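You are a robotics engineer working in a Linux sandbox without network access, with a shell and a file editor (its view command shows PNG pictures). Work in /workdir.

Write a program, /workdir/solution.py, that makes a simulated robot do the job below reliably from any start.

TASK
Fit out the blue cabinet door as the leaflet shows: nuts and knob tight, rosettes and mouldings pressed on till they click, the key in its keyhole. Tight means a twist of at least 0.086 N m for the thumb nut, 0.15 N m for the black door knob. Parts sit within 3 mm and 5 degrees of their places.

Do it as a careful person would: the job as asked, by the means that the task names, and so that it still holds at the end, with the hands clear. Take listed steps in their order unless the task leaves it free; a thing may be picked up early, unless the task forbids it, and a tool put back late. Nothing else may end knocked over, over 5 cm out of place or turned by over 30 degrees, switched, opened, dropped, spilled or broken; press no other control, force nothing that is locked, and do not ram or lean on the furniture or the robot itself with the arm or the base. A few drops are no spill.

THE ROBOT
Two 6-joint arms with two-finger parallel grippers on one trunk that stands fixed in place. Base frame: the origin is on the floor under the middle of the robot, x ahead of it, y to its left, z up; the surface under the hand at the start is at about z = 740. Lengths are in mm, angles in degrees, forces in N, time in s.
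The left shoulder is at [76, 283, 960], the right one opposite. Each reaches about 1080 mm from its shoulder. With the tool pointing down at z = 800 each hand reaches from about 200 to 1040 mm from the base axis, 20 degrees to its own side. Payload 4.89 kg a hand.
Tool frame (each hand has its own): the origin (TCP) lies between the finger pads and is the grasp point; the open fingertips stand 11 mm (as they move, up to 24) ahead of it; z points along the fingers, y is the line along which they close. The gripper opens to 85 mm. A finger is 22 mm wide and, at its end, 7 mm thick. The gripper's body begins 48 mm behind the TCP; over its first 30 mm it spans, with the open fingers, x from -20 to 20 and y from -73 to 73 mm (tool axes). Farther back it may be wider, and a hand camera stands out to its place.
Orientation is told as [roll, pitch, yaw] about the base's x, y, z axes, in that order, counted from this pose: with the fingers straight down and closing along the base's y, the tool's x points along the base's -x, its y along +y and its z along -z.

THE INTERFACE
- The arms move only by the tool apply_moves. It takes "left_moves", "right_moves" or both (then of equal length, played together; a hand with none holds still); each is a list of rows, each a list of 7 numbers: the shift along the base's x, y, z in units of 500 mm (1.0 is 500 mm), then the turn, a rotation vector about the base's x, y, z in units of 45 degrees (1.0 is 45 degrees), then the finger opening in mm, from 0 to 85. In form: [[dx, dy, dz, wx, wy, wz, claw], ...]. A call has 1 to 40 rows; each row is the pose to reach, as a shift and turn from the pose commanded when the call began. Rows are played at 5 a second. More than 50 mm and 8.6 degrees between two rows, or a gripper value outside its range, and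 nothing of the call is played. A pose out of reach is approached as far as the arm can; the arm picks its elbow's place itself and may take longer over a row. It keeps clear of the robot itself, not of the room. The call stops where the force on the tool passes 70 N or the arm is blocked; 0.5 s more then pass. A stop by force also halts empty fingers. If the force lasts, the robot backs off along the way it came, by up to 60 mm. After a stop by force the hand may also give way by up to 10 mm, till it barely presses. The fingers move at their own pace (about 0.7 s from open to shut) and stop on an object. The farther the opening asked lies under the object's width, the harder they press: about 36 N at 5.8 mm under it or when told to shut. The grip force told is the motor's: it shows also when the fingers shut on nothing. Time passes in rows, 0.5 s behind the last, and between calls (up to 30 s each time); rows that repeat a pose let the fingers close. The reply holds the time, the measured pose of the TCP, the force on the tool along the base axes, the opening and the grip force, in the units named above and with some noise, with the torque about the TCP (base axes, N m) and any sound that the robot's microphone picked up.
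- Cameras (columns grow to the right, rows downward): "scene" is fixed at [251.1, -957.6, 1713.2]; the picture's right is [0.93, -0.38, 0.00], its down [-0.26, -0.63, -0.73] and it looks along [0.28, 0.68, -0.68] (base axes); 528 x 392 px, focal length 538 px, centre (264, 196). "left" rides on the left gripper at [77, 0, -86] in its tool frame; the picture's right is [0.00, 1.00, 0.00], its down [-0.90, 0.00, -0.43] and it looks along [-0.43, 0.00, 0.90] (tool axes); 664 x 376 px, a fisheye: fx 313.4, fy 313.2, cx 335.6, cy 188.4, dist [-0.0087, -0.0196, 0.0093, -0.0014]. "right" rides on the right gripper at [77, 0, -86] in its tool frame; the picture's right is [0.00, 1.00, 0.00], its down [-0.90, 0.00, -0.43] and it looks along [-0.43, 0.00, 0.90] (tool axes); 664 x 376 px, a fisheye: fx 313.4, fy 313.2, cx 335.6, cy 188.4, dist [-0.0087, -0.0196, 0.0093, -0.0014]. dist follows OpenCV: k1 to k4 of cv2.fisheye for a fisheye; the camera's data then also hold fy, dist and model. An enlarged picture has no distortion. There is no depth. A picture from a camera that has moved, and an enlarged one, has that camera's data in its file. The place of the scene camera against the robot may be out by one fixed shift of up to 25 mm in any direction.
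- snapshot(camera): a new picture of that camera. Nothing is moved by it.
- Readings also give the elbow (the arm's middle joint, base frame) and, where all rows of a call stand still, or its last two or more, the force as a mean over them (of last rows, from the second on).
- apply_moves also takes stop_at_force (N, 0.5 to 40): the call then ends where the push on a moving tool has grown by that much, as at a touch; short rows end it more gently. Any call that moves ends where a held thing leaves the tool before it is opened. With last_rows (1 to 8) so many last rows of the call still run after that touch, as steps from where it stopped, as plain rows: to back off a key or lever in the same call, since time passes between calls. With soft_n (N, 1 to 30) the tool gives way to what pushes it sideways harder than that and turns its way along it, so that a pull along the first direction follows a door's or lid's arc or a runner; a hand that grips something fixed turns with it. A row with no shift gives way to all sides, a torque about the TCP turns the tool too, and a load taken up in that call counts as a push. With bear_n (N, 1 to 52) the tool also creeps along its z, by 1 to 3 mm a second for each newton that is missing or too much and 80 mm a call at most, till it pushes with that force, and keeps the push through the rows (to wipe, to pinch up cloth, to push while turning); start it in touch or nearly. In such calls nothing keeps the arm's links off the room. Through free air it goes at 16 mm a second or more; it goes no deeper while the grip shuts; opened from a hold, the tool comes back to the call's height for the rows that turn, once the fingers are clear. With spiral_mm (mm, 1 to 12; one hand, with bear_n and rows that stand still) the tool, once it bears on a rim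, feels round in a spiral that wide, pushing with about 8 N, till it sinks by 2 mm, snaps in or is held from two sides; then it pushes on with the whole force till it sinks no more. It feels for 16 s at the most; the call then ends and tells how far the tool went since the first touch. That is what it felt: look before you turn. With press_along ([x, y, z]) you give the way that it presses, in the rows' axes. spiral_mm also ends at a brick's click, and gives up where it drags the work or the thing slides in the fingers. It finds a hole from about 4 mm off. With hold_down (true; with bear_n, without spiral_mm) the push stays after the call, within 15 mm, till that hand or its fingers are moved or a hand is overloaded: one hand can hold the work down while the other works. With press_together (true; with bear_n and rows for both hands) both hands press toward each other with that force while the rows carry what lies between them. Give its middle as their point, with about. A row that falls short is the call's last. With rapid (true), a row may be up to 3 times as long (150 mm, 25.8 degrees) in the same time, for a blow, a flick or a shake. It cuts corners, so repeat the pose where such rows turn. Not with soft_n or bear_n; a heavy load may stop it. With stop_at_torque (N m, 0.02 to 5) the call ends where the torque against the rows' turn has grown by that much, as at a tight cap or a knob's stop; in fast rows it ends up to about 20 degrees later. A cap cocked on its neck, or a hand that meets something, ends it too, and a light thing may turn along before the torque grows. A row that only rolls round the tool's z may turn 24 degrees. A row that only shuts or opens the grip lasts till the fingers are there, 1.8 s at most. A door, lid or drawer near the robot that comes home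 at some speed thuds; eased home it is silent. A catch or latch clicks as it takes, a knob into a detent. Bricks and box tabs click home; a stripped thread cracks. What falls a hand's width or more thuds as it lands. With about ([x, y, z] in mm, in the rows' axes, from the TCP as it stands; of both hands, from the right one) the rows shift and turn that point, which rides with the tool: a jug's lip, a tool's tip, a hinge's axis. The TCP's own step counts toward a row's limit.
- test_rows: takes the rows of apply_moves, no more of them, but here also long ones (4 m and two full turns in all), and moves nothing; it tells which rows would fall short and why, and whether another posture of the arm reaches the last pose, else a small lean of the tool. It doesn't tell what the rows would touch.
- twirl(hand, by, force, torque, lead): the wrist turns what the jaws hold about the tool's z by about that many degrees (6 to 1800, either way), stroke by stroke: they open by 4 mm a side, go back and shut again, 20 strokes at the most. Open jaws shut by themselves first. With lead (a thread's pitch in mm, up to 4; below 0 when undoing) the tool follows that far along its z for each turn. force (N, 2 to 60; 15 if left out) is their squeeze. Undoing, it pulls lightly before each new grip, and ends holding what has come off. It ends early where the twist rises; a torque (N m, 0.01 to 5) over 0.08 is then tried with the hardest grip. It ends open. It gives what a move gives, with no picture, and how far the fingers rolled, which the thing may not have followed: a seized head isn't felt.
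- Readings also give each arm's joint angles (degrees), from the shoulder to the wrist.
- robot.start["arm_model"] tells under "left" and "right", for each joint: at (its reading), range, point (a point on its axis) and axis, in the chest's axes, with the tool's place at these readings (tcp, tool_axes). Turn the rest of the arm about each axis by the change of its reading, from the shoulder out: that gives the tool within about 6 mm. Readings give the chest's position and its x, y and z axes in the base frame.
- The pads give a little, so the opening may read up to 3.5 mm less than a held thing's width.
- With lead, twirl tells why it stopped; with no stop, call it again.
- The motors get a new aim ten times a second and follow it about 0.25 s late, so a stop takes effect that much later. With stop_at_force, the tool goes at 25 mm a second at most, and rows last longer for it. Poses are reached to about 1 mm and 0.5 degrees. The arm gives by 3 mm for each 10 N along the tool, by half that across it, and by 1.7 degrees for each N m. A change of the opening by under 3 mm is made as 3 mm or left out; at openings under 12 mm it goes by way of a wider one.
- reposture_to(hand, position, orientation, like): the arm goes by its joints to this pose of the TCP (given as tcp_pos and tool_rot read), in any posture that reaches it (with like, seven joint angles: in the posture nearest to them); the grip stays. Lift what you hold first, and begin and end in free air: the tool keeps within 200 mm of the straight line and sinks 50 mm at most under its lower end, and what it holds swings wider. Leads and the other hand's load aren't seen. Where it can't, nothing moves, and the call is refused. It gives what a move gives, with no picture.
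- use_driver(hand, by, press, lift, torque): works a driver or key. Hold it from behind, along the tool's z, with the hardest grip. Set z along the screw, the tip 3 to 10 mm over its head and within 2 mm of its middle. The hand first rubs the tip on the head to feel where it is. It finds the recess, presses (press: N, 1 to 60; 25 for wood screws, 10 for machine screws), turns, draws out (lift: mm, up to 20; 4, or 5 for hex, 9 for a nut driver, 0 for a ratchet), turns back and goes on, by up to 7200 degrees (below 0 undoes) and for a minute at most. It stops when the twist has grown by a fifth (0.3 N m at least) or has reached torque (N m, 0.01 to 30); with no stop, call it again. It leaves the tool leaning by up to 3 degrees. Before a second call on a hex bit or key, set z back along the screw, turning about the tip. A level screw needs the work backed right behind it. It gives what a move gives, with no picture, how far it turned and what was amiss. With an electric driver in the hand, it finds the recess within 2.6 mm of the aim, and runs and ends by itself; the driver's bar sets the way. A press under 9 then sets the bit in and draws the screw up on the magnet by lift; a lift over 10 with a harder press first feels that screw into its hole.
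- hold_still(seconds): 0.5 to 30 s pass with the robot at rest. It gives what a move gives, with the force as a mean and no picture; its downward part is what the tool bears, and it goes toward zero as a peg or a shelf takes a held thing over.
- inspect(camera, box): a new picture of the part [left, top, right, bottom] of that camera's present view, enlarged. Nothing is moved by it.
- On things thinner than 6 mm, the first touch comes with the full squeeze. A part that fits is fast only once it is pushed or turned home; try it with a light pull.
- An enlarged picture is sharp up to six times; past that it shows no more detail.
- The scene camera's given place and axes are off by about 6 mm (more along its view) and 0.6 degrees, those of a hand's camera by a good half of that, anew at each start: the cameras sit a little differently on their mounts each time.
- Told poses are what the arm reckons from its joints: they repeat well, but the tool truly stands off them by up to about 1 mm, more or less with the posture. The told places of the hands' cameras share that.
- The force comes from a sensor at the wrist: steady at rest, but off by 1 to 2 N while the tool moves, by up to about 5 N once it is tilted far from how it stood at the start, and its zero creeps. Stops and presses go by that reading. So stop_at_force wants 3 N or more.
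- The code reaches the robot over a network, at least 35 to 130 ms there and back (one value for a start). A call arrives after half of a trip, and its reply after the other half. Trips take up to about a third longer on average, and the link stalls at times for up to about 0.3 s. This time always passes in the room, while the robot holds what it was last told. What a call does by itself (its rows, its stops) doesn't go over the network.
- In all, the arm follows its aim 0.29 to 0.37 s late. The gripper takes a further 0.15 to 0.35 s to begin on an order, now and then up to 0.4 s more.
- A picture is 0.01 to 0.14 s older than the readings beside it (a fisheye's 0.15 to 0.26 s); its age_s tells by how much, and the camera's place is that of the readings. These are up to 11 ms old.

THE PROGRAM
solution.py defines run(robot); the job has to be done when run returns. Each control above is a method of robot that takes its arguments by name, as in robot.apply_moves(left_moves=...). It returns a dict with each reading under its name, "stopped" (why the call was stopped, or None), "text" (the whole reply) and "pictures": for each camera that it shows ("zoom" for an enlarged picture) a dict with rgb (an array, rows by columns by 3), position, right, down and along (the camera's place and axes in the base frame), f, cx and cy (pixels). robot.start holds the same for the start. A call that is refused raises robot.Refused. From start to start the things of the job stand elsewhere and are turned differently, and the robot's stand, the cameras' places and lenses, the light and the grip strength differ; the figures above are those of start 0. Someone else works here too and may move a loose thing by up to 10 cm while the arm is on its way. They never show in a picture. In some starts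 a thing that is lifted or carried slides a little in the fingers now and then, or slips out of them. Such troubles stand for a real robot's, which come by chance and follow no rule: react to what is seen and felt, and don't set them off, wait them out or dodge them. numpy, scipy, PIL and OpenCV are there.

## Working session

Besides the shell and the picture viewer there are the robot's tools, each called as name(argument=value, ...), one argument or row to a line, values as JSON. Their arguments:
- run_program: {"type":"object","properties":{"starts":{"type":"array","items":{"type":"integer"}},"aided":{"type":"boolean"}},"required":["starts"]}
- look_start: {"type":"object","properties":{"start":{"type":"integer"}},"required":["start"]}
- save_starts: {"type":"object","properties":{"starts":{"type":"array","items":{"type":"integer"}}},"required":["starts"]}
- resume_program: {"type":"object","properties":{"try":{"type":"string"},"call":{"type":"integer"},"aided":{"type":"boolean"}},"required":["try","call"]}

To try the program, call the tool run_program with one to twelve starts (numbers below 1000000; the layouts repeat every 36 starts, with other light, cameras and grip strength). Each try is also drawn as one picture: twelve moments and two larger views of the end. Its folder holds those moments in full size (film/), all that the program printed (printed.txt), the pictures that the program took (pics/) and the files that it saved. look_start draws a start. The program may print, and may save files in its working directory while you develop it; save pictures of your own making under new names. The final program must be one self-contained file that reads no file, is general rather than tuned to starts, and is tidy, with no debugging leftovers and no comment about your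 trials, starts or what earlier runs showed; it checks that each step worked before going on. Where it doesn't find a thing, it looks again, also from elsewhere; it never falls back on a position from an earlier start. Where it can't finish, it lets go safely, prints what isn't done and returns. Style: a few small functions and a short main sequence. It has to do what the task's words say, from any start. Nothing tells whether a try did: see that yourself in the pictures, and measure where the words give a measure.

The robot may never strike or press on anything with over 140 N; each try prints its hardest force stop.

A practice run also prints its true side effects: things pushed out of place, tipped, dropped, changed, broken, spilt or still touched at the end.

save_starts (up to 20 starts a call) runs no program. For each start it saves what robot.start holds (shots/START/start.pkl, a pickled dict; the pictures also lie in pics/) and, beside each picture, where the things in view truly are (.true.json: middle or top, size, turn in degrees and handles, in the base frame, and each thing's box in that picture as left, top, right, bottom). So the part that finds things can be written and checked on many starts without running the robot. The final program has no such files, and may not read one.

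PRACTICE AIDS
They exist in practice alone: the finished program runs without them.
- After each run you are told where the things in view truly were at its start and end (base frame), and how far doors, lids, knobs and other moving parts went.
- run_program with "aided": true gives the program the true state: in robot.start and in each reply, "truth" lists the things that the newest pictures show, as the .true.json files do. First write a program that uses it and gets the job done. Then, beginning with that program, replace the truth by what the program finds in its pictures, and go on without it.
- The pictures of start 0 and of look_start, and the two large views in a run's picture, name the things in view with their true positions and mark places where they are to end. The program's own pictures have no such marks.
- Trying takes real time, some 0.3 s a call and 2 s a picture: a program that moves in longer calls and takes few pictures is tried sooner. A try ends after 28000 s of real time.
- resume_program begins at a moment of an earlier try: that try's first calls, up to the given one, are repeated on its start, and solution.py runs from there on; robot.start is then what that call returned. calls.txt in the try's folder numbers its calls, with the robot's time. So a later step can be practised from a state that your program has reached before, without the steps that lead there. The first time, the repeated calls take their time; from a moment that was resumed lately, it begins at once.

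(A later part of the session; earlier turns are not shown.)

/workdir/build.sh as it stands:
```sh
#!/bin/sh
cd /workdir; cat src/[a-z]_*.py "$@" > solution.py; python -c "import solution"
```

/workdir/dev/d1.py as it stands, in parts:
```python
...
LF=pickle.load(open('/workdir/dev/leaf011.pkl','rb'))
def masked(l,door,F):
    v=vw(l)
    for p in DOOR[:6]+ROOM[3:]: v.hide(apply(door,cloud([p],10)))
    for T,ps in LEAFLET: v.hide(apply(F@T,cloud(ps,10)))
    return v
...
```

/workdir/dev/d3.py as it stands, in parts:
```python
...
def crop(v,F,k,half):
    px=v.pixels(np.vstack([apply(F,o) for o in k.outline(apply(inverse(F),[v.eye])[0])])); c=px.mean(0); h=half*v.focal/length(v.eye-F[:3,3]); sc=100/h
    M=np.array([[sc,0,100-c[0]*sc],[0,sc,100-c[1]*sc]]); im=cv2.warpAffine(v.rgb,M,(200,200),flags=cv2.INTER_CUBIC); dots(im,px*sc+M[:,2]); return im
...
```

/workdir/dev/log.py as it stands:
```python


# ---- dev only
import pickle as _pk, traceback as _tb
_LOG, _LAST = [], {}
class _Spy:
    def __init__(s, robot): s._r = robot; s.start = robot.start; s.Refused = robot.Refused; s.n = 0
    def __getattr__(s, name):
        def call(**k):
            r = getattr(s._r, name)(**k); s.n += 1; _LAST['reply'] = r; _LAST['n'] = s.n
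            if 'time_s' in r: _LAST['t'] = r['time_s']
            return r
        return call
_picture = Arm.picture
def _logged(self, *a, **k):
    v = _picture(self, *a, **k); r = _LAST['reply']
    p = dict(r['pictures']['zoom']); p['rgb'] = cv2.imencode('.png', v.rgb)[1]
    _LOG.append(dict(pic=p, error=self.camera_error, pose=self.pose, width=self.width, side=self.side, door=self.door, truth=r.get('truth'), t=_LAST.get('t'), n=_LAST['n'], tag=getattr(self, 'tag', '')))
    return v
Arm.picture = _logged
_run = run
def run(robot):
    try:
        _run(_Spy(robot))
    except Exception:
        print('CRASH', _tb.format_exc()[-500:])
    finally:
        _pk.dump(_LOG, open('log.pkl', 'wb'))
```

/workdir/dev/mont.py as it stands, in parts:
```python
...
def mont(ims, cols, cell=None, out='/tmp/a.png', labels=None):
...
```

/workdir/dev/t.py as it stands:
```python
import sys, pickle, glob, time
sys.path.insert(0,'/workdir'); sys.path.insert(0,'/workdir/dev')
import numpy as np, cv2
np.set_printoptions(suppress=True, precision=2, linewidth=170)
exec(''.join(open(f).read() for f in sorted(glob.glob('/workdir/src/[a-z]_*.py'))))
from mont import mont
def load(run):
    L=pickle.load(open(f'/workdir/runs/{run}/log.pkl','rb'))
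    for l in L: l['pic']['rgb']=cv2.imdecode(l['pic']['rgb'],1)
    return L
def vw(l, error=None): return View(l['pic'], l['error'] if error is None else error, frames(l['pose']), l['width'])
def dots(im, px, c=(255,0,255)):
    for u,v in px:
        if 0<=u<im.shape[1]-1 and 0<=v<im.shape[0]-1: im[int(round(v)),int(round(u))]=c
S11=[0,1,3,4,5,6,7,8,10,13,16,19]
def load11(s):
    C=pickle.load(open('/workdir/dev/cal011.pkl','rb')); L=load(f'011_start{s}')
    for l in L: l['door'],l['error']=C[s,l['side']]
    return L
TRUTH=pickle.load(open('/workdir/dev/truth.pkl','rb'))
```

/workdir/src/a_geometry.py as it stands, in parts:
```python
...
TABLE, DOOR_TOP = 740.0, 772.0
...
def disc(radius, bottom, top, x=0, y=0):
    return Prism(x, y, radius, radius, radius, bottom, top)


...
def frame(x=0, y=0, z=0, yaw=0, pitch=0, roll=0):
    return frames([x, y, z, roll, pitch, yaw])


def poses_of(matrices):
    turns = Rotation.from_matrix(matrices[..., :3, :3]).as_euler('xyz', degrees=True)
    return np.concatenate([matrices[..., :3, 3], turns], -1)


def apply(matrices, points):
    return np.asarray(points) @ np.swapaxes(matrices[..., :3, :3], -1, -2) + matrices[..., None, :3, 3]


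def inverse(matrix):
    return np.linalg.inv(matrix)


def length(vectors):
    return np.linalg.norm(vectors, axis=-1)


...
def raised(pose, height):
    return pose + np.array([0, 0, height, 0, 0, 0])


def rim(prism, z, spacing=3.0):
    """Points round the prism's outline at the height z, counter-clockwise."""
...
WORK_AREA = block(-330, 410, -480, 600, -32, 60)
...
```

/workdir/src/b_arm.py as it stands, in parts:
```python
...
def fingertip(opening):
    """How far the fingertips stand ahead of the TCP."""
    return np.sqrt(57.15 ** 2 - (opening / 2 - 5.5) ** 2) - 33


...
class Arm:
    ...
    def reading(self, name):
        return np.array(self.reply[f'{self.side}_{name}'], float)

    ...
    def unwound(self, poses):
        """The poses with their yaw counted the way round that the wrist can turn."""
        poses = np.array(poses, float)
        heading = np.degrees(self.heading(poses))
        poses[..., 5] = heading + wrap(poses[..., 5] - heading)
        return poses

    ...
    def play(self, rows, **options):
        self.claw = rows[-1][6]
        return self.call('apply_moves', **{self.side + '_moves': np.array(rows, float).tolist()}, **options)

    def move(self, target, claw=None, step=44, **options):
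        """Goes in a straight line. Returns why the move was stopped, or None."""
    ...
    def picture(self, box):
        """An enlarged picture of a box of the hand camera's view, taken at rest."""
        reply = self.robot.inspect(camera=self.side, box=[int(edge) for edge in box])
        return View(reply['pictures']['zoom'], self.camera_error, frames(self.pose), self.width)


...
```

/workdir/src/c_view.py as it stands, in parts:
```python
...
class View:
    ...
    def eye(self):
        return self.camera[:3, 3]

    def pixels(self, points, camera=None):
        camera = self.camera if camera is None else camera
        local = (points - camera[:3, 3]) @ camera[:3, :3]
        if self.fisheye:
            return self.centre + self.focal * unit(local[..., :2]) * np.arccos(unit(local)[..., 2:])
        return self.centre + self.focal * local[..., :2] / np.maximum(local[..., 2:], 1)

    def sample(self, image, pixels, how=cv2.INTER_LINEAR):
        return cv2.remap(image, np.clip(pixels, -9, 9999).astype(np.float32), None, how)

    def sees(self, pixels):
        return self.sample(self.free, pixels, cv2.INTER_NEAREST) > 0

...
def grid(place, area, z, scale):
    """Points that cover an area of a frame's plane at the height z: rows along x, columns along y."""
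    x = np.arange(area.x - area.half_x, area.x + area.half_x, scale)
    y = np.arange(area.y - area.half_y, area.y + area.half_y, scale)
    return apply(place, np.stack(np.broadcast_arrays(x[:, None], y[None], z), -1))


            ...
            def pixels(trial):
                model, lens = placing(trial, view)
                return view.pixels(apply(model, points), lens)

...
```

View /workdir/start0/pics/000_scene.png

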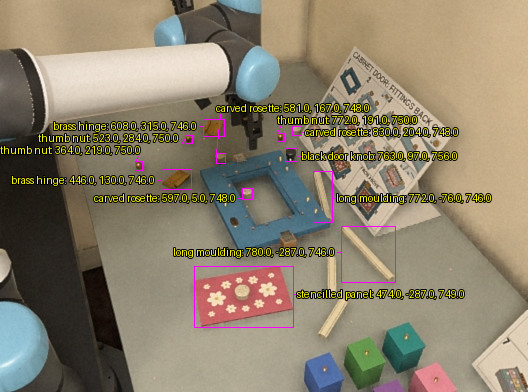

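```bash
cd /workdir && cat dev/base.py dev/e5.py dev/e6.py dev/mont.py dev/d3.py; python - <<'E'
import pickle
T=pickle.load(open('/workdir/dev/truth.pkl','rb'))
for t in T[0]: print(t)
E
ls runs/008_start0 runs/008_start0/pics | head -40; cat runs/008_start0/printed.txt | head -60
```

```text
import numpy as np, cv2, pickle, time
from scipy.spatial.transform import Rotation as Rot
R0 = np.diag([-1., 1., -1.])
def rpy2R(rpy): return Rot.from_euler('xyz', rpy, degrees=True).as_matrix() @ R0
class Arm:
    def __init__(s, robot, side):
        s.robot, s.side = robot, side
        s.r = robot.start; s.claw = min(85, robot.start[side+'_grip_width'])
    def g(s, k): return np.array(s.r[f'{s.side}_{k}'])
    @property
    def p(s): return s.g('tcp_pos')
    @property
    def R(s): return rpy2R(s.g('tool_rot'))
    def rows(s, rows, **kw):
        s.r = s.robot.apply_moves(**{s.side+'_moves': rows}, **kw); s.claw = rows[-1][6]
        return s.r
    def go(s, p=None, rpy=None, claw=None, step=40, hold=0, **kw):
        d = np.zeros(3) if p is None else np.array(p, float) - s.p
        w = np.zeros(3) if rpy is None else Rot.from_matrix(rpy2R(rpy) @ s.R.T).as_rotvec(degrees=True)
        n = int(max(1, np.ceil(np.linalg.norm(d)/step), np.ceil(np.linalg.norm(w)/8)))
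        c = s.claw if claw is None else claw
        rows = [[*(d*i/n/500), *(w*i/n/45), c] for i in range(1, n+1)]
        rows += [rows[-1]]*hold
        return s.rows([[float(x) for x in r] for r in rows], **kw)
    def show(s, tag=''):
        r = s.r
        print(tag, 't', r['time_s'], s.side, s.p, s.g('tool_rot'), 'F', s.g('contact_force'), 'M', s.g('moment'), 'w', s.g('grip_width'), s.g('grip_force'), 'stop:', (r['stopped'] or '')[:110], [l for l in r['text'].split('\n') if not l.startswith(('left_','right_','chest','time_s','left joints','right joints','stopped in','stops so'))])
def project(pic, P):
    A = np.array([pic['right'], pic['down'], pic['along']])
    c = (np.atleast_2d(np.array(P, float)) - np.array(pic['position'])) @ A.T
    if pic.get('model') == 'fisheye':
        r = np.hypot(c[:,0], c[:,1]); th = np.arctan2(r, c[:,2]); k = pic['dist']
        td = th*(1+k[0]*th**2+k[1]*th**4+k[2]*th**6+k[3]*th**8)
        s = td/np.maximum(r,1e-9)
        return np.c_[pic['cx']+pic['f']*c[:,0]*s, pic['cy']+pic['fy']*c[:,1]*s]
    return np.c_[pic['cx']+pic['f']*c[:,0]/c[:,2], pic['cy']+pic['f']*c[:,1]/c[:,2]]
def campose(arm):
    R = arm.R
    return dict(position=arm.p+R@[77,0,-86], right=R@[0,1,0], down=R@[-.9031,0,-.4292], along=R@[-.4292,0,.9031], f=313.4, fy=313.2, cx=335.6, cy=188.4, dist=[-0.0087,-0.0196,0.0093,-0.0014], model='fisheye')
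LOG=[]
def zoom(arm, P, half, tag=''):
    c = campose(arm); u,v = project(c,P)[0]
    h = max(20, 313*half/np.linalg.norm(np.array(P)-c['position']))
    box=[int(max(0,u-h)),int(max(0,v-h)),int(min(664,u+h)),int(min(376,v+h))]
    r = arm.robot.inspect(camera=arm.side, box=box)
    pic = r['pictures']['zoom']; pic=dict(pic); pic['tcp']=arm.p; pic['rpy']=arm.g('tool_rot'); pic['tag']=tag; pic['box']=box; pic['side']=arm.side
    LOG.append(pic); print(len(LOG)-1, tag, box, r['text'])
    return pic
def snap(arm, tag=''):
    r = arm.robot.snapshot(camera=arm.side)
    pic = dict(r['pictures'][arm.side]); pic['tcp']=arm.p; pic['rpy']=arm.g('tool_rot'); pic['tag']=tag; pic['side']=arm.side
    LOG.append(pic); print(len(LOG)-1, tag)
    return pic
def view(arm, P, dist, rpy, claw=85):
    """put the camera axis through P"""
    R = rpy2R(rpy)
    cam = np.array(P,float) - dist*(R@[-.4292,0,.9031])
    arm.go(cam - R@[77,0,-86], rpy, claw, hold=2); arm.show()
def dump(): pickle.dump(LOG, open('log.pkl','wb'))

def tip(w): return np.sqrt(57.15**2-(w/2-5.5)**2)-33
def fine(A,p,yaw,claw=None):
    A.go(p,[0,0,yaw],claw,hold=3); A.go(p,[0,0,yaw],claw,hold=1)
def rz(a): return Rot.from_euler('z',a,degrees=True).as_matrix()
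D=np.array([620,-40,772.])
def held(A,tag,h=35): zoom(A,A.p+A.R@[0,0,20],h,tag)
def pick(A,c,yaw,w,h,tag,half=35):
    c=np.array([*c,740.]); A.go([*A.p[:2],max(A.p[2],880)]); A.go(c+[0,0,140],[0,0,yaw],w+14); fine(A,c+[0,0,h+tip(w)],yaw,w+14); A.go(claw=0,hold=3); A.show('grip '+tag); held(A,tag+' gripped',half)
    A.go(c+[0,0,140])
def run(robot):
    R = Arm(robot,'right'); L = Arm(robot,'left')
    R.go([500,-400,1050],[0,0,0])
    L.go([800,420,950],[0,0,-90]); view(L,[930,165,860],380,[0,-45,-80]); snap(L,'leaflet'); zoom(L,[930,165,860],200,'leaflet')
    view(L,[930,165,860],420,[0,-30,-40]); zoom(L,[930,165,860],200,'leaflet')
    L.go([700,400,950],[0,0,0]);
    # rosette
    pick(L,[581,167],0,26,3,'rosette')
    t=D+[-64,102,0]; L.go(t+[0,0,80]); fine(L,t+[0,0,12+3+tip(26)],0); held(L,'over')
    L.go(t+[0,0,tip(26)],step=2,stop_at_force=4); L.show('lowered')
    L.go(t+[0,0,-6+tip(26)],step=1,stop_at_force=25); L.show('pressed'); print(L.r['text']); print(L.r.keys())
    L.go(claw=36,hold=3); L.go(L.p+[0,0,60])
    # rosette 2 off by 2 mm, with spiral
    pick(L,[597,5],0,26,3,'rosette')
    t=D+[64,102,0]+[1.5,2,0]; L.go(t+[0,0,80]); fine(L,t+[0,0,12+3+tip(26)],0)
    L.go(t+[0,0,tip(26)],step=2,stop_at_force=4); L.show('lowered')
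    L.rows([[0,0,0,0,0,0,0]]*5,bear_n=25,spiral_mm=4); L.show('spiral')
    L.go(claw=36,hold=3); L.go(L.p+[0,0,60])
    # key
    pick(L,[701,352],-96,4,47,'key',45)
    t=D+[-96,-58,0]; L.go(t+[0,0,120],[0,0,-90]); fine(L,t+[0,0,40+5+tip(4)],-90); held(L,'key over',45)
    L.go(t+[0,0,tip(4)+10],step=2,stop_at_force=4); L.show('lowered'); held(L,'key in',45)
    L.rows([[0,0,0,0,0,0,0]]*5,bear_n=6,spiral_mm=4); L.show('spiral'); held(L,'key in',45)
    L.go(claw=20,hold=3); L.go(L.p+[0,0,60]); L.go([450,350,950],[0,0,0])
    # panel
    pick(R,[474,-287],-10,34,6,'boss',110)
    t=D+[0,0,-5]; R.go(t+[0,0,110],[0,0,0]); fine(R,t+[0,0,14+6+tip(34)],0); held(R,'panel over',110); snap(R)
    R.go(t+[0,0,tip(34)],step=2,stop_at_force=4); R.show('lowered'); held(R,'panel in',110)
    R.rows([[0,0,0,0,0,0,0]]*5,bear_n=6,spiral_mm=4); R.show('spiral'); held(R,'panel in',110)
    R.go(claw=48,hold=3); R.go(R.p+[0,0,60])
    # moulding
    pick(R,[780,-287],-83,18,2,'long',90)
    t=D+[64,0,0]; R.go(t+[0,0,110],[0,0,-90]); fine(R,t+[0,0,12+2+tip(18)],-90); held(R,'over',90)
    R.go(t+[0,0,tip(18)],step=2,stop_at_force=4); R.show('lowered')
    R.rows([[0,0,0,0,0,0,0]]*5,bear_n=35,spiral_mm=4); R.show('spiral'); held(R,'in',90)
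    R.go(claw=28,hold=3); R.go(R.p+[0,0,60])
    view(R,D,330,[0,10,0]); zoom(R,D,170)
    dump()
D=np.array([620,-40,772.])
def held(A,tag,h=35): zoom(A,A.p+A.R@[0,0,20],h,tag)
def pick(A,c,yaw,w,h,tag,half=35):
    c=np.array([*c,740.]); A.go([*A.p[:2],max(A.p[2],880)]); A.go(c+[0,0,140],[0,0,yaw],w+14); fine(A,c+[0,0,h+tip(w)],yaw,w+14); A.go(claw=0,hold=3); A.show('grip '+tag)
    A.go(c+[0,0,140])
def run(robot):
    print('begin',time.time())
    R = Arm(robot,'right'); L = Arm(robot,'left')
    R.go([500,-300,900],[0,0,60]); R.show()
    for i in range(5): R.r=robot.hold_still(seconds=.5); R.show()
    R.go([500,-300,860],[0,0,60]); R.show()
    for i in range(3): R.r=robot.hold_still(seconds=.5); R.show()
    R.go([500.5,-300.5,860],[0,0,60.3]); R.show()
    for i in range(3): R.r=robot.hold_still(seconds=.5); R.show()
    pick(R,[474,-287],80,32,6,'boss',110)
    t=D+[0,0,-5]; R.go(t+[0,0,110],[0,0,0]); fine(R,t+[0,0,14+6+tip(32)],0); held(R,'panel over',80)
    R.go(t+[0,0,tip(32)],step=2,stop_at_force=4); R.show('lowered'); held(R,'panel in',80)
    R.rows([[0,0,0,0,0,0,0]]*5,bear_n=6,spiral_mm=3); R.show('spiral'); held(R,'panel in',80)
    R.go(claw=48,hold=3); R.go(R.p+[0,0,60])
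    pick(R,[780,-287],-83,18,2,'long',90)
    t=D+[64,0,0]; R.go(t+[0,0,110],[0,0,-90]); fine(R,t+[0,0,12+2+tip(18)],-90)
    R.go(t+[0,0,tip(18)],step=2,stop_at_force=4); R.show('lowered')
    R.rows([[0,0,0,0,0,0,0]]*5,bear_n=35,spiral_mm=3); R.show('spiral'); held(R,'in',90)
    R.go(claw=28,hold=3); R.go(R.p+[0,0,60]); R.go([450,-400,1000],[0,0,0])
    pick(L,[763,97],0,32,17,'knob')
    t=D+[-96,0,0]; L.go(t+[0,0,110]); fine(L,t+[0,0,22+17+tip(32)],0); held(L,'knob over')
    L.go(t+[0,0,17+tip(32)],step=2,stop_at_force=4); L.show('lowered')
    L.go(claw=40,hold=3); L.go(rpy=[0,0,130])
    for i in range(3):
        t0=time.time(); z=L.p[2]
        L.rows([[0,0,0,0,0,0,29]]*3); L.show('shut')
        L.rows([[0,0,-(k*24/360)/500,0,0,-k*24/45,29] for k in range(1,14)],stop_at_torque=0.08); L.show('turned')
        a=L.g('tool_rot')[2]
        L.rows([[0,0,0,0,0,0,40]]*2+[[0,0,0,0,0,k*24/45,40] for k in range(1,14)]); L.show('back'); held(L,'knob'); print(time.time()-t0)
    L.go(L.p+[0,0,60]); view(L,D,330,[0,10,0]); zoom(L,D,170)
    dump(); print('end',time.time())
import sys, pickle, numpy as np, cv2
def mont(ims, cols, cell=None, out='/tmp/a.png', labels=None):
    if cell is None: cell=(max(i.shape[1] for i in ims), max(i.shape[0] for i in ims))
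    rows=(len(ims)+cols-1)//cols
    M=np.zeros((rows*cell[1],cols*cell[0],3),np.uint8)
    for k,i in enumerate(ims):
        if i.ndim==2: i=np.dstack([i]*3)
        s=min(cell[0]/i.shape[1],cell[1]/i.shape[0])
        i=cv2.resize(np.ascontiguousarray(i).astype(np.uint8),(int(i.shape[1]*s),int(i.shape[0]*s)),interpolation=cv2.INTER_AREA if s<1 else cv2.INTER_CUBIC)
        if labels is not None: cv2.putText(i,str(labels[k]),(3,14),0,0.5,(255,255,0),1)
        M[(k//cols)*cell[1]:(k//cols)*cell[1]+i.shape[0],(k%cols)*cell[0]:(k%cols)*cell[0]+i.shape[1]]=i
    cv2.imwrite(out,M[...,::-1])
if __name__=='__main__':
    L=pickle.load(open(sys.argv[1]+'/log.pkl','rb'))
    idx=eval(sys.argv[2]); cols=int(sys.argv[3]); cell=eval(sys.argv[4]); out=sys.argv[5] if len(sys.argv)>5 else '/tmp/a.png'
    mont([L[i]['rgb'] for i in idx],cols,cell,out,[f"{i} {L[i].get('tag','')}" for i in idx])
from d1 import *
ims=[];lab=[]
def crop(v,F,k,half):
    px=v.pixels(np.vstack([apply(F,o) for o in k.outline(apply(inverse(F),[v.eye])[0])])); c=px.mean(0); h=half*v.focal/length(v.eye-F[:3,3]); sc=100/h
    M=np.array([[sc,0,100-c[0]*sc],[0,sc,100-c[1]*sc]]); im=cv2.warpAffine(v.rgb,M,(200,200),flags=cv2.INTER_CUBIC); dots(im,px*sc+M[:,2]); return im
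if __name__=='__main__':
  for k,half in ((KNOB,35),(HINGE,50)):
   for s in S11:
    L=load11(s); door=L[-1]['door']; t_=[t for t in TRUTH[s] if t['name'].endswith(k.name)][0]; F=frame(*t_['centre'][:2],740,t_['yaw'])
    l=min([l for l in L if l['tag']=='survey' and vw(l).sees(vw(l).pixels(F[None,None,:3,3]))[0,0]],key=lambda l:length(vw(l).eye-F[:3,3])); v=vw(l)
    p=measure(v,k,F); ims.append(crop(v,p.place,k,half)); lab.append(f'{s} {p.quality:.2f}')
  for s,i in ((0,15),(3,15),(0,17),(5,16),(4,15),(16,6),(0,12),(0,2)):
    L=load11(s); door=L[-1]['door']; v=vw(L[i]); K=Kind('c',[],None,None,0,[rim(DOOR[4],z) for z in (-32,11)],[],0,0); ims.append(crop(v,door,K,50)); lab.append('clamp')
  mont(ims,8,labels=lab)
{'name': 'brass hinge', 'centre': [608.0, 315.0, 746.0], 'size': [72.0, 48.0, 12.0], 'yaw': 56.0, 'tilt': 0, 'foot_top_z': [740.0, 752.0], 'box': [286, 120, 345, 170]}
{'name': 'brass hinge', 'centre': [446.0, 130.0, 746.0], 'size': [72.0, 48.0, 12.0], 'yaw': -147.0, 'tilt': 0, 'foot_top_z': [740.0, 752.0], 'box': [151, 3, 213, 70]}
{'name': 'knob backplate', 'centre': [968.0, 230.0, 744.0], 'size': [34.0, 34.0, 9.0], 'yaw': 52.0, 'tilt': 0, 'foot_top_z': [740.0, 749.0], 'box': [272, 314, 290, 329]}
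{'name': 'stencilled panel', 'centre': [474.0, -287.0, 749.0], 'size': [195.0, 119.0, 18.0], 'yaw': 170.0, 'tilt': 0, 'foot_top_z': [740.0, 758.0], 'box': [-7, 27, 65, 156]}
{'name': 'cabinet key', 'centre': [701.0, 352.0, 777.0], 'size': [24.0, 6.0, 58.0], 'yaw': -96.0, 'tilt': 5, 'foot_top_z': [747.0, 807.0], 'box': [334, 209, 352, 229]}
{'name': 'thumb nut', 'centre': [772.0, 191.0, 750.0], 'size': [18.0, 18.0, 20.0], 'yaw': 151.0, 'tilt': 0, 'foot_top_z': [740.0, 760.0], 'box': [238, 238, 251, 252]}
{'name': 'thumb nut', 'centre': [756.0, 302.0, 750.0], 'size': [18.0, 18.0, 20.0], 'yaw': -44.0, 'tilt': 0, 'foot_top_z': [740.0, 760.0], 'box': [305, 230, 318, 245]}
{'name': 'thumb nut', 'centre': [523.0, 284.0, 750.0], 'size': [18.0, 18.0, 20.0], 'yaw': -169.0, 'tilt': 0, 'foot_top_z': [740.0, 760.0], 'box': [282, 75, 297, 91]}
{'name': 'thumb nut', 'centre': [364.0, 219.0, 750.0], 'size': [18.0, 18.0, 20.0], 'yaw': -56.0, 'tilt': 0, 'foot_top_z': [740.0, 760.0], 'box': [228, -38, 247, -20]}
{'name': 'black door knob', 'centre': [763.0, 97.0, 756.0], 'size': [32.0, 32.0, 32.0], 'yaw': 164.0, 'tilt': 0, 'foot_top_z': [740.0, 772.0], 'box': [180, 229, 200, 253]}
{'name': 'carved rosette', 'centre': [597.0, 5.0, 748.0], 'size': [26.0, 26.0, 16.0], 'yaw': -68.0, 'tilt': 0, 'foot_top_z': [740.0, 756.0], 'box': [117, 138, 134, 156]}
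{'name': 'carved rosette', 'centre': [651.0, 481.0, 748.0], 'size': [26.0, 26.0, 16.0], 'yaw': -147.0, 'tilt': 0, 'foot_top_z': [740.0, 756.0], 'box': [423, 164, 442, 184]}
{'name': 'carved rosette', 'centre': [581.0, 167.0, 748.0], 'size': [26.0, 26.0, 16.0], 'yaw': -111.0, 'tilt': 0, 'foot_top_z': [740.0, 756.0], 'box': [201, 119, 222, 140]}
{'name': 'carved rosette', 'centre': [830.0, 204.0, 748.0], 'size': [26.0, 26.0, 16.0], 'yaw': 30.0, 'tilt': 0, 'foot_top_z': [740.0, 756.0], 'box': [249, 263, 265, 280]}
{'name': 'long moulding', 'centre': [780.0, -287.0, 746.0], 'size': [176.0, 18.0, 13.0], 'yaw': -83.0, 'tilt': 0, 'foot_top_z': [740.0, 753.0], 'box': [39, 222, 84, 245]}
{'name': 'long moulding', 'centre': [772.0, -76.0, 746.0], 'size': [176.0, 18.0, 13.0], 'yaw': -108.0, 'tilt': 0, 'foot_top_z': [740.0, 753.0], 'box': [85, 226, 158, 256]}
runs/008_start0:
calls.txt
film
film.png
log.pkl
pics
printed.txt
solution.py

runs/008_start0/pics:
000_left.json
000_left.png
000_right.json
000_right.png
000_scene.json
000_scene.png
029_zoom.json
029_zoom.png
032_zoom.json
032_zoom.png
035_zoom.json
035_zoom.png
053_zoom.json
053_zoom.png
069_zoom.json
069_zoom.png
079_zoom.json
079_zoom.png
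084_zoom.json
084_zoom.png
089_zoom.json
089_zoom.png
093_zoom.json
093_zoom.png
begin 1798127137.2767513
 t 2.3 right [ 500.1 -300.2  900.2] [-0.1  0.1 60.2] F [ 0.3 -0.5 -0.1] M [0.08 0.05 0.  ] w 85.2 0.0 stop:  []
 t 3.3 right [ 500.3 -300.1  899.9] [-0.1  0.2 60. ] F [-0.1 -0.4 -0.4] M [0.05 0.   0.01] w 85.2 0.1 stop:  []
 t 4.4 right [ 500.3 -300.1  899.9] [-0.1  0.2 60. ] F [ 0.1 -0.6 -0.3] M [0.1  0.02 0.01] w 85.2 0.0 stop:  []
 t 5.4 right [ 500.3 -300.1  899.9] [-0.1  0.2 60. ] F [ 0.  -0.6 -0.4] M [0.09 0.   0.01] w 85.2 0.1 stop:  []
 t 6.5 right [ 500.3 -300.1  899.9] [-0.1  0.2 60. ] F [ 0.1 -0.7 -0.1] M [0.1  0.03 0.01] w 85.2 0.0 stop:  []
 t 7.6 right [ 500.3 -300.1  899.9] [-0.1  0.2 60. ] F [ 0.  -0.7 -0.3] M [0.1  0.   0.01] w 85.2 0.1 stop:  []
 t 8.5 right [ 499.7 -299.8  860.5] [ 0.  -0.3 60. ] F [-0.3 -1.  -0.7] M [ 0.14 -0.05  0.01] w 85.2 0.1 stop:  []
 t 9.5 right [ 499.5 -299.9  860.6] [-0.1 -0.3 60. ] F [ 0.5 -1.1 -1.3] M [0.16 0.07 0.01] w 85.2 0.2 stop:  []
 t 10.6 right [ 499.5 -299.9  860.6] [-0.1 -0.3 60. ] F [ 0.4 -1.1 -1.5] M [0.15 0.06 0.01] w 85.2 0.1 stop:  []
 t 11.6 right [ 499.5 -299.9  860.6] [-0.1 -0.3 60. ] F [ 0.6 -1.2 -1.5] M [0.17 0.09 0.01] w 85.2 0.1 stop:  []
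 t 12.5 right [ 500.6 -300.2  859.3] [ 0.4  0.3 60.5] F [ 0.3 -1.2 -0.4] M [ 0.18  0.04 -0.01] w 85.2 0.0 stop:  []
 t 13.5 right [ 500.4 -300.2  859.3] [ 0.3  0.2 60.4] F [ 0.3 -1.4 -0.7] M [0.2  0.06 0.01] w 85.2 0.0 stop:  []
 t 14.6 right [ 500.4 -300.1  859.3] [ 0.3  0.2 60.4] F [ 0.3 -1.5 -0.7] M [ 0.19  0.05 -0.01] w 85.2 0.0 stop:  []
 t 15.6 right [ 500.4 -300.1  859.3] [ 0.3  0.2 60.4] F [ 0.4 -1.4 -0.6] M [0.19 0.07 0.  ] w 85.2 0.0 stop:  []
grip boss t 22.5 right [ 473.6 -287.3  769.5] [-0.1  0.2 79.8] F [ 0.7 -0.7  0.6] M [0.12 0.2  0.  ] w 31.6 35.9 stop:  []
0 panel over [144, 55, 526, 376] 1.26 times; it has an f, cx and cy of its own
lowered t 31.9 right [620.3 -40.  796.4] [-0.1 -0.4 -0.3] F [ 0.  -1.1 -0.5] M [0.3  0.03 0.04] w 31.6 35.6 stop: stopped in row 10 (right hand): the force on the tool changed by as much as was asked; the commanded pose now  []
1 panel in [144, 55, 526, 376] 1.26 times; it has an f, cx and cy of its own
spiral t 49.3 right [619.6 -39.1 796.2] [-1.4 -0.2 -4.5] F [1.6 0.  5.3] M [-0.1   0.08  0.04] w 31.6 36.1 stop:  ['the right tool went since the first touch: [-0.5, 0.7, -0.1]']
2 panel in [144, 55, 526, 376] 1.26 times; it has an f, cx and cy of its own
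grip long t 61.2 right [ 779.3 -287.   766.1] [  0.   -0.2 -82.7] F [-0.6 -0.7 -0.7] M [ 0.09 -0.08  0.01] w 18.0 35.5 stop:  []
lowered t 69.5 right [683.7 -40.  799.2] [ -0.1  -0.3 -90.1] F [ 0.2 -1.3  0.3] M [0.2  0.06 0.01] w 18.0 35.2 stop: stopped in row 8 (right hand): the force on the tool changed by as much as was asked; the commanded pose now l []
spiral t 77.8 right [683.9 -39.8 796.1] [  0.8  -0.1 -89.9] F [-1.2 -0.9  0.5] M [ 0.07 -0.03 -0.04] w 18.0 35.7 stop: stopped in row 5 (right hand): it sank and bears again, or is held from two sides; the commanded pose is now t ['the right tool went since the first touch: [-0.2, 0.2, -3.2]', 'heard: snap']
3 in [120, 31, 550, 376] 1.06 times; it has an f, cx and cy of its own
grip knob t 92.5 left [763.1  96.9 780. ] [-0.1 -0.1  0. ] F [ 0.5 -0.6 -0.1] M [0.1  0.07 0.  ] w 31.6 36.2 stop:  []
4 knob over [251, 162, 419, 329] 3.57 times; it has an f, cx and cy of its own
lowered t 100.2 left [524.4 -40.2 829.2] [ 0.  -0.1  0. ] F [-0.2  1.6 -0.4] M [ 0.03 -0.04 -0.01] w 31.6 35.3 stop: stopped in row 5 (left hand): the force on the tool changed by as much as was asked; the commanded pose now li []
shut t 107.7 left [523.9 -40.5 829.6] [  0.3  -0.4 130.1] F [ 0.2 -0.5  0.2] M [0.08 0.01 0.  ] w 31.6 9.3 stop:  []
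turned t 111.0 left [524.1 -39.9 828.7] [-1.000e-01 -5.000e-01  1.778e+02] F [0.  2.7 0.3] M [ 0.08 -0.14  0.01] w 31.6 9.3 stop:  []
back t 115.1 left [524.2 -40.1 828.8] [  0.2  -0.5 130.1] F [-0.1  0.4 -0.1] M [-0.05 -0.03 -0.01] w 40.0 0.0 stop:  []
5 knob [251, 162, 419, 329] 3.57 times; it has an f, cx and cy of its own
11.862194299697876
shut t 116.8 left [523.9 -40.4 828.9] [  0.3  -0.5 130. ] F [-0.3  0.1  0. ] M [-0.03 -0.04 -0.02] w 31.6 10.1 stop:  []
turned t 121.2 left [523.8 -39.7 827.9] [  0.   -0.5 177.8] F [ 0.2  0.3 -0.2] M [0.1  0.03 0.02] w 31.6 10.0 stop:  []
back t 125.1 left [523.8 -40.  827.4] [  0.3  -0.4 130.3] F [-0.9 -0.4  0.3] M [ 0.06 -0.13  0.  ] w 40.0 0.1 stop:  []
6 knob [251, 162, 419, 329] 3.57 times; it has an f, cx and cy of its own
12.901486873626709
shut t 126.8 left [523.6 -40.1 827.5] [  0.3  -0.4 130.2] F [-0.4 -0.4  0.2] M [ 0.05 -0.05  0.  ] w 31.9 13.1 stop:  []
turned t 130.1 left [523.6 -39.8 826.5] [ 1.000e-01 -4.000e-01  1.779e+02] F [-4.2  1.6  0.8] M [ 0.04 -0.07  0.01] w 31.9 12.2 stop:  []
back t 134.1 left [524.1 -40.2 826.6] [  0.3  -0.2 130.2] F [0.7 0.1 0.4] M [ 0.    0.1  -0.01] w 40.9 0.0 stop:  []
7 knob [251, 162, 419, 329] 3.57 times; it has an f, cx and cy of its own
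10.680526971817017
 t 139.7 left [592.7 -39.3 992.1] [ 0.  10.1  0.1] F [ 0.   0.5 -0.8] M [-0.08  0.02 -0.01] w 85.2 0.1 stop:  []
8  [173, 28, 496, 350] 1.66 times; it has an f, cx and cy of its own
end 1798127302.1035779
```

```bash
cd /workdir && ls runs/007_start0/pics | head; python - <<'E'
import sys; sys.path.insert(0,'dev')
from t import *
L=pickle.load(open('runs/007_start0/log.pkl','rb'))
print([l['tag'] for l in L])
mont([L[1]['rgb'],L[2]['rgb']],2,(800,800),'/tmp/a.png')
E
```

```text
000_left.json
000_left.png
000_right.json
000_right.png
000_scene.json
000_scene.png
005_left.json
005_left.png
006_zoom.json
006_zoom.png
['leaflet', 'leaflet', 'leaflet', 'rosette gripped', 'over', 'rosette gripped', 'key gripped', 'key over', 'key in', 'key in', 'boss gripped', 'panel over', '', 'panel in', 'panel in', 'long gripped', 'over', 'in', '']
```

View /tmp/a.png

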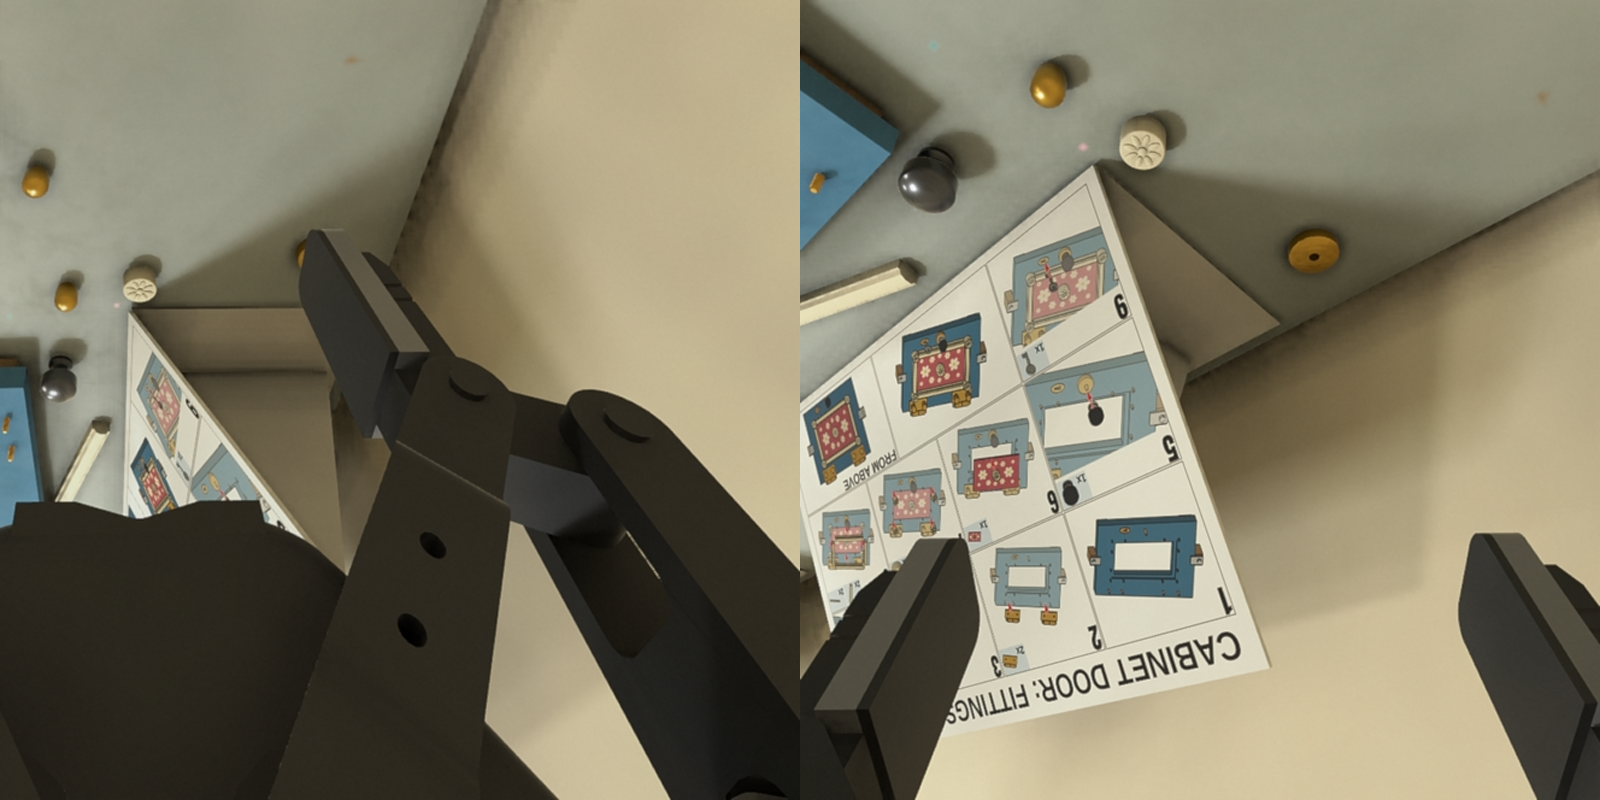

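```bash
cd /workdir && grep -n twirl dev/e*.py; cat > dev/x1.py <<'E'


def run(robot):
    R, L = Arm(robot, 'right'), Arm(robot, 'left')
    for a in (R, L): a.move(a.rest)
    def test(a, c, top, yaw, lean, d, name):
        hand = frame(c[0], c[1], TABLE + top, yaw, lean) @ frame(-11 * np.sign(lean), 0, fingertip(0))
        low = poses_of(hand)
        a.move(raised(low, 120), claw=0); a.move(raised(low, 8))
        print(name, a.move(raised(low, -4), step=1.5, stop_at_force=3), (a.pose - a.unwound(low)).round(1), a.reading('contact_force'))
        n = int(length(np.array(d)) / 6)
        s = a.play([[0] * 7] * 2 + [[d[0] * i / n / 500, d[1] * i / n / 500, 0, 0, 0, 0, 0] for i in range(1, n + 1)], bear_n=5, press_along=[0, 0, -1])
        print('  ', s, (a.pose - a.unwound(low)).round(1), a.reading('contact_force'))
        a.move(raised(a.pose, 120))
        a.move(a.pose, claw=85); a.picture([148, 0, 524, 376])
    test(R, (780, -287), 13, 0, -35, (-60, 0), 'long')
    test(R, (720, -287), 13, 0, 0, (-40, 0), 'long')
    test(R, (772, -76), 13, 0, 0, (0, -30), 'long2')
    R.move(R.rest)
    test(L, (651, 481), 16, 60, -35, (-40, -30), 'rosette')
    test(L, (608, 315), 3, 60, -30, (20, -60), 'hinge')
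E
./build.sh dev/x1.py dev/log.py
```

```text
dev/e4.py:25:        L.r=robot.twirl(hand='left',by=1800,force=15,torque=0.11,lead=0.8); L.show('twirl'); print(time.time()-t0); held(L,'twirl')
```

run_program(
  starts=[0],
)

```text
start 0: the program ran to its end; ended at 65 s after 38 calls; force stops 0; side effects: none; picture: runs/012_start0/film.png
truly, at the start (base frame, mm): brass hinge middle [608.0, 315.0, 746.0], turned 56.0 degrees; brass hinge middle [446.0, 130.0, 746.0], turned -147.0 degrees; knob backplate middle [968.0, 230.0, 744.0], turned 52.0 degrees; stencilled panel middle [474.0, -287.0, 749.0], turned 170.0 degrees; cabinet key middle [701.0, 352.0, 777.0], turned -96.0 degrees; thumb nut middle [772.0, 191.0, 750.0], turned 151.0 degrees; thumb nut middle [756.0, 302.0, 750.0], turned -44.0 degrees; thumb nut middle [523.0, 284.0, 750.0], turned -169.0 degrees; thumb nut middle [364.0, 219.0, 750.0], turned -56.0 degrees; black door knob middle [763.0, 97.0, 756.0], turned 164.0 degrees; carved rosette middle [597.0, 5.0, 748.0], turned -68.0 degrees; carved rosette middle [651.0, 481.0, 748.0], turned -147.0 degrees; carved rosette middle [581.0, 167.0, 748.0], turned -111.0 degrees; carved rosette middle [830.0, 204.0, 748.0], turned 30.0 degrees; long moulding middle [780.0, -287.0, 746.0], turned -83.0 degrees; long moulding middle [772.0, -76.0, 746.0], turned -108.0 degrees
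truly, at the end (base frame, mm): brass hinge middle [628.0, 256.0, 746.0], turned 56.0 degrees; brass hinge middle [446.0, 130.0, 746.0], turned -147.0 degrees; knob backplate middle [968.0, 230.0, 744.0], turned 52.0 degrees; stencilled panel middle [474.0, -287.0, 749.0], turned 170.0 degrees; cabinet key middle [701.0, 352.0, 777.0], turned -96.0 degrees; thumb nut middle [772.0, 191.0, 750.0], turned 151.0 degrees; thumb nut middle [756.0, 302.0, 750.0], turned -44.0 degrees; thumb nut middle [523.0, 284.0, 750.0], turned -169.0 degrees; thumb nut middle [364.0, 219.0, 750.0], turned -56.0 degrees; black door knob middle [763.0, 97.0, 756.0], turned 164.0 degrees; carved rosette middle [597.0, 5.0, 748.0], turned -68.0 degrees; carved rosette middle [646.0, 475.0, 748.0], turned -147.0 degrees; carved rosette middle [581.0, 167.0, 748.0], turned -111.0 degrees; carved rosette middle [830.0, 204.0, 748.0], turned 30.0 degrees; long moulding middle [685.0, -288.0, 746.0], turned -79.0 degrees; long moulding middle [773.0, -106.0, 746.0], turned -107.0 degrees
long stopped in row 8 (right hand): the force on the tool changed by as much as was asked; the commanded pose now lies on the row's line, as far along as the tool got [-0.1 -0.3 -0.2 -0.2 -0.4  0.4] [-0.6 -0.8 -0.9]
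   None [-58.6  -0.6  -0.2   0.1  -0.4   0.2] [1.5 0.4 5.3]
long stopped in row 8 (right hand): the force on the tool changed by as much as was asked; the commanded pose now lies on the row's line, as far along as the tool got [ 0.5 -0.2 -0.1 -0.2  0.1 -0. ] [-0.3 -0.8  0.1]
   None [-39.3  -0.4  -0.2  -0.2  -0.1  -0. ] [ 2.7 -1.4  4.4]
long2 stopped in row 8 (right hand): the force on the tool changed by as much as was asked; the commanded pose now lies on the row's line, as far along as the tool got [-0.6  0.  -0.2 -0.1 -0.2 -0.1] [ 0.  -0.8  0.2]
   None [  0.6 -29.5  -0.2   0.   -0.3  -0.1] [0.3 1.4 3.1]
rosette stopped in row 8 (left hand): the force on the tool changed by as much as was asked; the commanded pose now lies on the row's line, as far along as the tool got [-0.4  0.4 -0.6 -0.2 -0.1  0.2] [0.1 1.4 0.7]
   None [-39.7 -29.6  -4.7   0.1   0.    0. ] [-0.4  1.3  0.1]
hinge stopped in row 9 (left hand): the force on the tool changed by as much as was asked; the commanded pose now lies on the row's line, as far along as the tool got [ 0.   0.4 -0.5  0.  -0.  -0.2] [-0.5  1.3  1.2]
   None [ 19.4 -60.1  -0.6  -0.2   0.3   0.4] [-0.9  2.9  3.7]
```

```bash
cd /workdir/dev && cat > k1.py <<'E'
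from d3 import *
res=pickle.load(open('/tmp/det.pkl','rb'))
ims=[];lab=[]
for s in S11:
    L=load11(s); door=L[-1]['door']; tk=[t for t in TRUTH[s] if t['name']=='black door knob']
    out=[]
    for n,F,q,i in res[s]:
        if n!='knob': continue
        v=masked(L[i],door,LF[s]); table=v.pixels(grid(door,WORK_AREA,-32,6)); g=v.logs.mean(2); T=np.median(v.sample(g,table)[v.sees(table)])
        px=v.pixels(apply(F,np.vstack([rim(disc(r,0,0),25) for r in (4,8,12)])))[None]; val=v.sample(g,px)[0]-T
        ok=bool(tk) and length(F[:2,3]-tk[0]['centre'][:2])<7
        out.append((int(ok),round(float(q),2),round(float(np.median(val)),2),round(float(val.max()-np.median(val)),2)))
        if not ok and q>0.5: ims.append(crop(v,F,KNOB,45)); lab.append(f'{s} {q:.2f}')
    print(s,sorted(out,reverse=True))
ims=ims[:8];lab=lab[:8]
for s in S11:
    L=load11(s); door=L[-1]['door']; e=[]
    for n,F,q,i in res[s]:
        if n!='key' or q<0.5: continue
        if F[1,0]>0: F=F@frame(yaw=180)
        v=vw(L[i]); eye=apply(inverse(F),[v.eye])[0]; g=v.logs.mean(2)
        a,b=[v.sample(g,v.pixels(apply(F,[(sg*x,0,22) for x in (3,4.5,6)]))[None]).mean() for sg in (1,-1)]
        e.append((int(np.degrees(np.arctan2(abs(eye[1]),eye[2]))),round(float(b-a),2),round(float(q),2)))
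        if len(ims)<24 and q>.7: ims.append(crop(v,F,KEY,36)); lab.append(f'{s} {e[-1]}')
    print(s,e)
mont(ims,8,labels=lab)
E
python k1.py
```

```text
0 [(1, 0.65, -0.78, 1.21), (1, 0.58, -0.76, 0.65), (1, 0.43, -0.84, 0.74), (0, 0.7, -0.58, 0.18), (0, 0.62, -0.56, 0.36), (0, 0.59, -1.14, 0.54), (0, 0.49, -0.58, 0.4), (0, 0.48, -0.57, 0.18), (0, 0.47, -0.6, 0.15), (0, 0.44, -0.38, 0.24), (0, 0.4, -0.74, 0.24), (0, 0.4, -0.75, 0.13), (0, 0.4, -0.9, 0.21), (0, 0.34, -0.89, 0.3), (0, 0.28, -0.87, 0.78)]
1 [(1, 0.82, -0.79, 0.85), (1, 0.65, -0.77, 1.01), (0, 0.57, -0.52, 0.32), (0, 0.44, -0.56, 0.17), (0, 0.44, -0.7, 0.27), (0, 0.4, -0.51, 0.36), (0, 0.4, -0.69, 0.35), (0, 0.39, -0.48, 0.37)]
3 [(1, 0.79, -0.74, 1.05), (1, 0.67, -0.78, 1.35), (1, 0.66, -0.95, 0.22), (1, 0.61, -0.75, 0.99), (1, 0.6, -0.8, 0.68), (1, 0.59, -1.01, 0.19), (1, 0.51, -0.8, 0.94), (0, 0.58, -0.51, 0.13), (0, 0.57, -1.09, 0.73), (0, 0.55, -0.48, 0.74), (0, 0.55, -0.92, 0.96), (0, 0.5, -0.68, 0.52), (0, 0.5, -0.71, 0.2), (0, 0.45, -1.02, 0.81), (0, 0.42, -0.77, 0.24), (0, 0.41, -0.78, 0.14), (0, 0.39, -0.63, 0.28), (0, 0.37, -0.4, 0.1)]
4 [(0, 0.64, -1.09, 0.58), (0, 0.61, -0.5, 0.3), (0, 0.54, -0.29, 0.26), (0, 0.46, -0.32, 0.59), (0, 0.44, -0.54, 0.12), (0, 0.41, -0.53, 0.38), (0, 0.38, -1.03, 0.88), (0, 0.33, -0.72, 0.11), (0, 0.31, -0.69, 0.16)]
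5 [(1, 0.67, -0.86, 1.12), (1, 0.63, -0.96, 0.91), (1, 0.61, -0.59, 1.06), (0, 0.78, -0.49, 0.24), (0, 0.7, -0.56, 0.24), (0, 0.64, -0.56, 0.24), (0, 0.58, -0.79, 0.47), (0, 0.52, -0.54, 0.37), (0, 0.52, -0.69, 0.34), (0, 0.51, -0.58, 0.14), (0, 0.48, -0.61, 0.36), (0, 0.43, -0.52, 0.46), (0, 0.42, -1.22, 0.98), (0, 0.4, -0.89, 0.27), (0, 0.38, -0.76, 0.15), (0, 0.37, -0.92, 0.62), (0, 0.33, -0.73, 0.33)]
6 [(1, 0.78, -0.68, 0.91), (1, 0.66, -0.69, 0.77), (1, 0.65, -0.88, 0.14), (1, 0.6, -0.7, 0.5), (1, 0.59, -0.72, 0.69), (1, 0.55, -0.8, 0.86), (0, 0.56, -0.8, 0.88), (0, 0.55, -0.93, 0.73), (0, 0.36, -0.85, 0.72), (0, 0.31, -0.47, 0.28), (0, 0.31, -0.51, 0.28)]
7 [(1, 0.77, -0.8, 1.36), (1, 0.75, -0.73, 1.17), (1, 0.74, -0.74, 1.02), (0, 0.57, -0.55, 0.3), (0, 0.54, -0.83, 0.63), (0, 0.45, -0.53, 0.38), (0, 0.43, -0.43, 0.15), (0, 0.4, -0.58, 0.09), (0, 0.3, -0.68, 0.14)]
8 [(1, 0.88, -0.78, 1.04), (1, 0.79, -0.76, 0.86), (0, 0.57, -0.55, 0.16), (0, 0.47, -0.53, 0.28), (0, 0.45, -0.59, 0.16), (0, 0.43, -0.57, 0.17), (0, 0.41, -0.76, 0.15), (0, 0.39, -0.72, 0.3), (0, 0.36, -0.5, 0.33), (0, 0.34, -0.41, 0.18)]
10 [(1, 0.74, -0.78, 0.91), (1, 0.58, -0.92, 0.88), (1, 0.39, -0.85, 1.14), (0, 0.59, -0.82, 0.74)]
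13 [(1, 0.6, -0.94, 0.99), (1, 0.5, -0.65, 1.08), (1, 0.49, -0.81, 0.73), (0, 0.66, -0.58, 0.25), (0, 0.58, -0.8, 0.35), (0, 0.49, -0.54, 0.27), (0, 0.46, -1.11, 0.6), (0, 0.42, -0.53, 0.37), (0, 0.4, -0.73, 0.31), (0, 0.39, -1.11, 0.46), (0, 0.38, -0.56, 0.25), (0, 0.35, -0.51, 0.41)]
16 [(1, 0.78, -0.71, 0.74), (1, 0.66, -0.74, 0.83), (1, 0.66, -0.91, 0.19), (1, 0.65, -0.91, 0.27), (0, 0.63, -0.83, 0.82), (0, 0.6, -0.59, 0.19), (0, 0.54, -0.91, 0.39), (0, 0.48, -0.57, 0.21), (0, 0.45, -0.96, 0.75), (0, 0.44, -0.73, 0.35), (0, 0.41, -0.56, 0.34), (0, 0.41, -0.6, 0.23), (0, 0.41, -0.74, 0.14), (0, 0.4, -4.97, 5.08), (0, 0.34, -0.52, 0.25), (0, 0.33, -0.87, 0.18)]
19 [(1, 0.71, -0.76, 0.84), (1, 0.56, -0.79, 0.95), (0, 0.62, -0.56, 0.23), (0, 0.47, -0.57, 0.35), (0, 0.47, -0.62, 0.56), (0, 0.46, -0.39, 0.57), (0, 0.43, -0.57, 0.14), (0, 0.4, -0.52, 0.37), (0, 0.4, -0.76, 0.28)]
0 [(9, 0.52, 0.71), (5, -0.12, 0.95), (23, 0.21, 0.79), (41, 0.03, 0.62)]
1 [(31, -0.01, 0.62), (16, 0.89, 0.64), (3, 0.02, 0.92), (20, -0.2, 0.51)]
3 [(7, 0.57, 0.69), (11, 0.17, 0.96), (26, 0.01, 0.66), (43, 0.01, 0.56)]
4 [(2, 0.74, 0.72), (2, -0.15, 0.98), (28, 0.03, 0.65), (45, -0.03, 0.62)]
5 [(32, -0.03, 0.59), (16, 1.07, 0.75), (4, -0.24, 0.91)]
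6 [(7, 0.49, 0.66), (9, -0.03, 0.66), (18, 0.11, 0.77)]
7 [(27, -0.02, 0.51), (1, 0.68, 0.74), (3, -0.11, 0.9), (26, -0.22, 0.51)]
8 [(5, 0.1, 0.63), (1, 0.54, 0.78), (15, 0.74, 0.88), (4, 0.03, 0.61), (14, -0.18, 0.87), (33, 0.01, 0.55)]
10 [(1, 0.61, 0.76), (4, 0.03, 0.89), (23, -0.12, 0.64), (41, -0.02, 0.56)]
13 [(20, -0.01, 0.54), (1, 0.97, 0.9), (1, -0.67, 0.85), (23, -0.0, 0.6), (41, -0.0, 0.54)]
16 [(1, 0.55, 0.74), (12, 0.77, 0.74), (4, -0.06, 0.96), (14, 0.4, 0.95)]
19 [(10, 0.52, 0.68), (5, 0.51, 0.79), (5, -0.34, 0.92), (25, 0.0, 0.6)]
```

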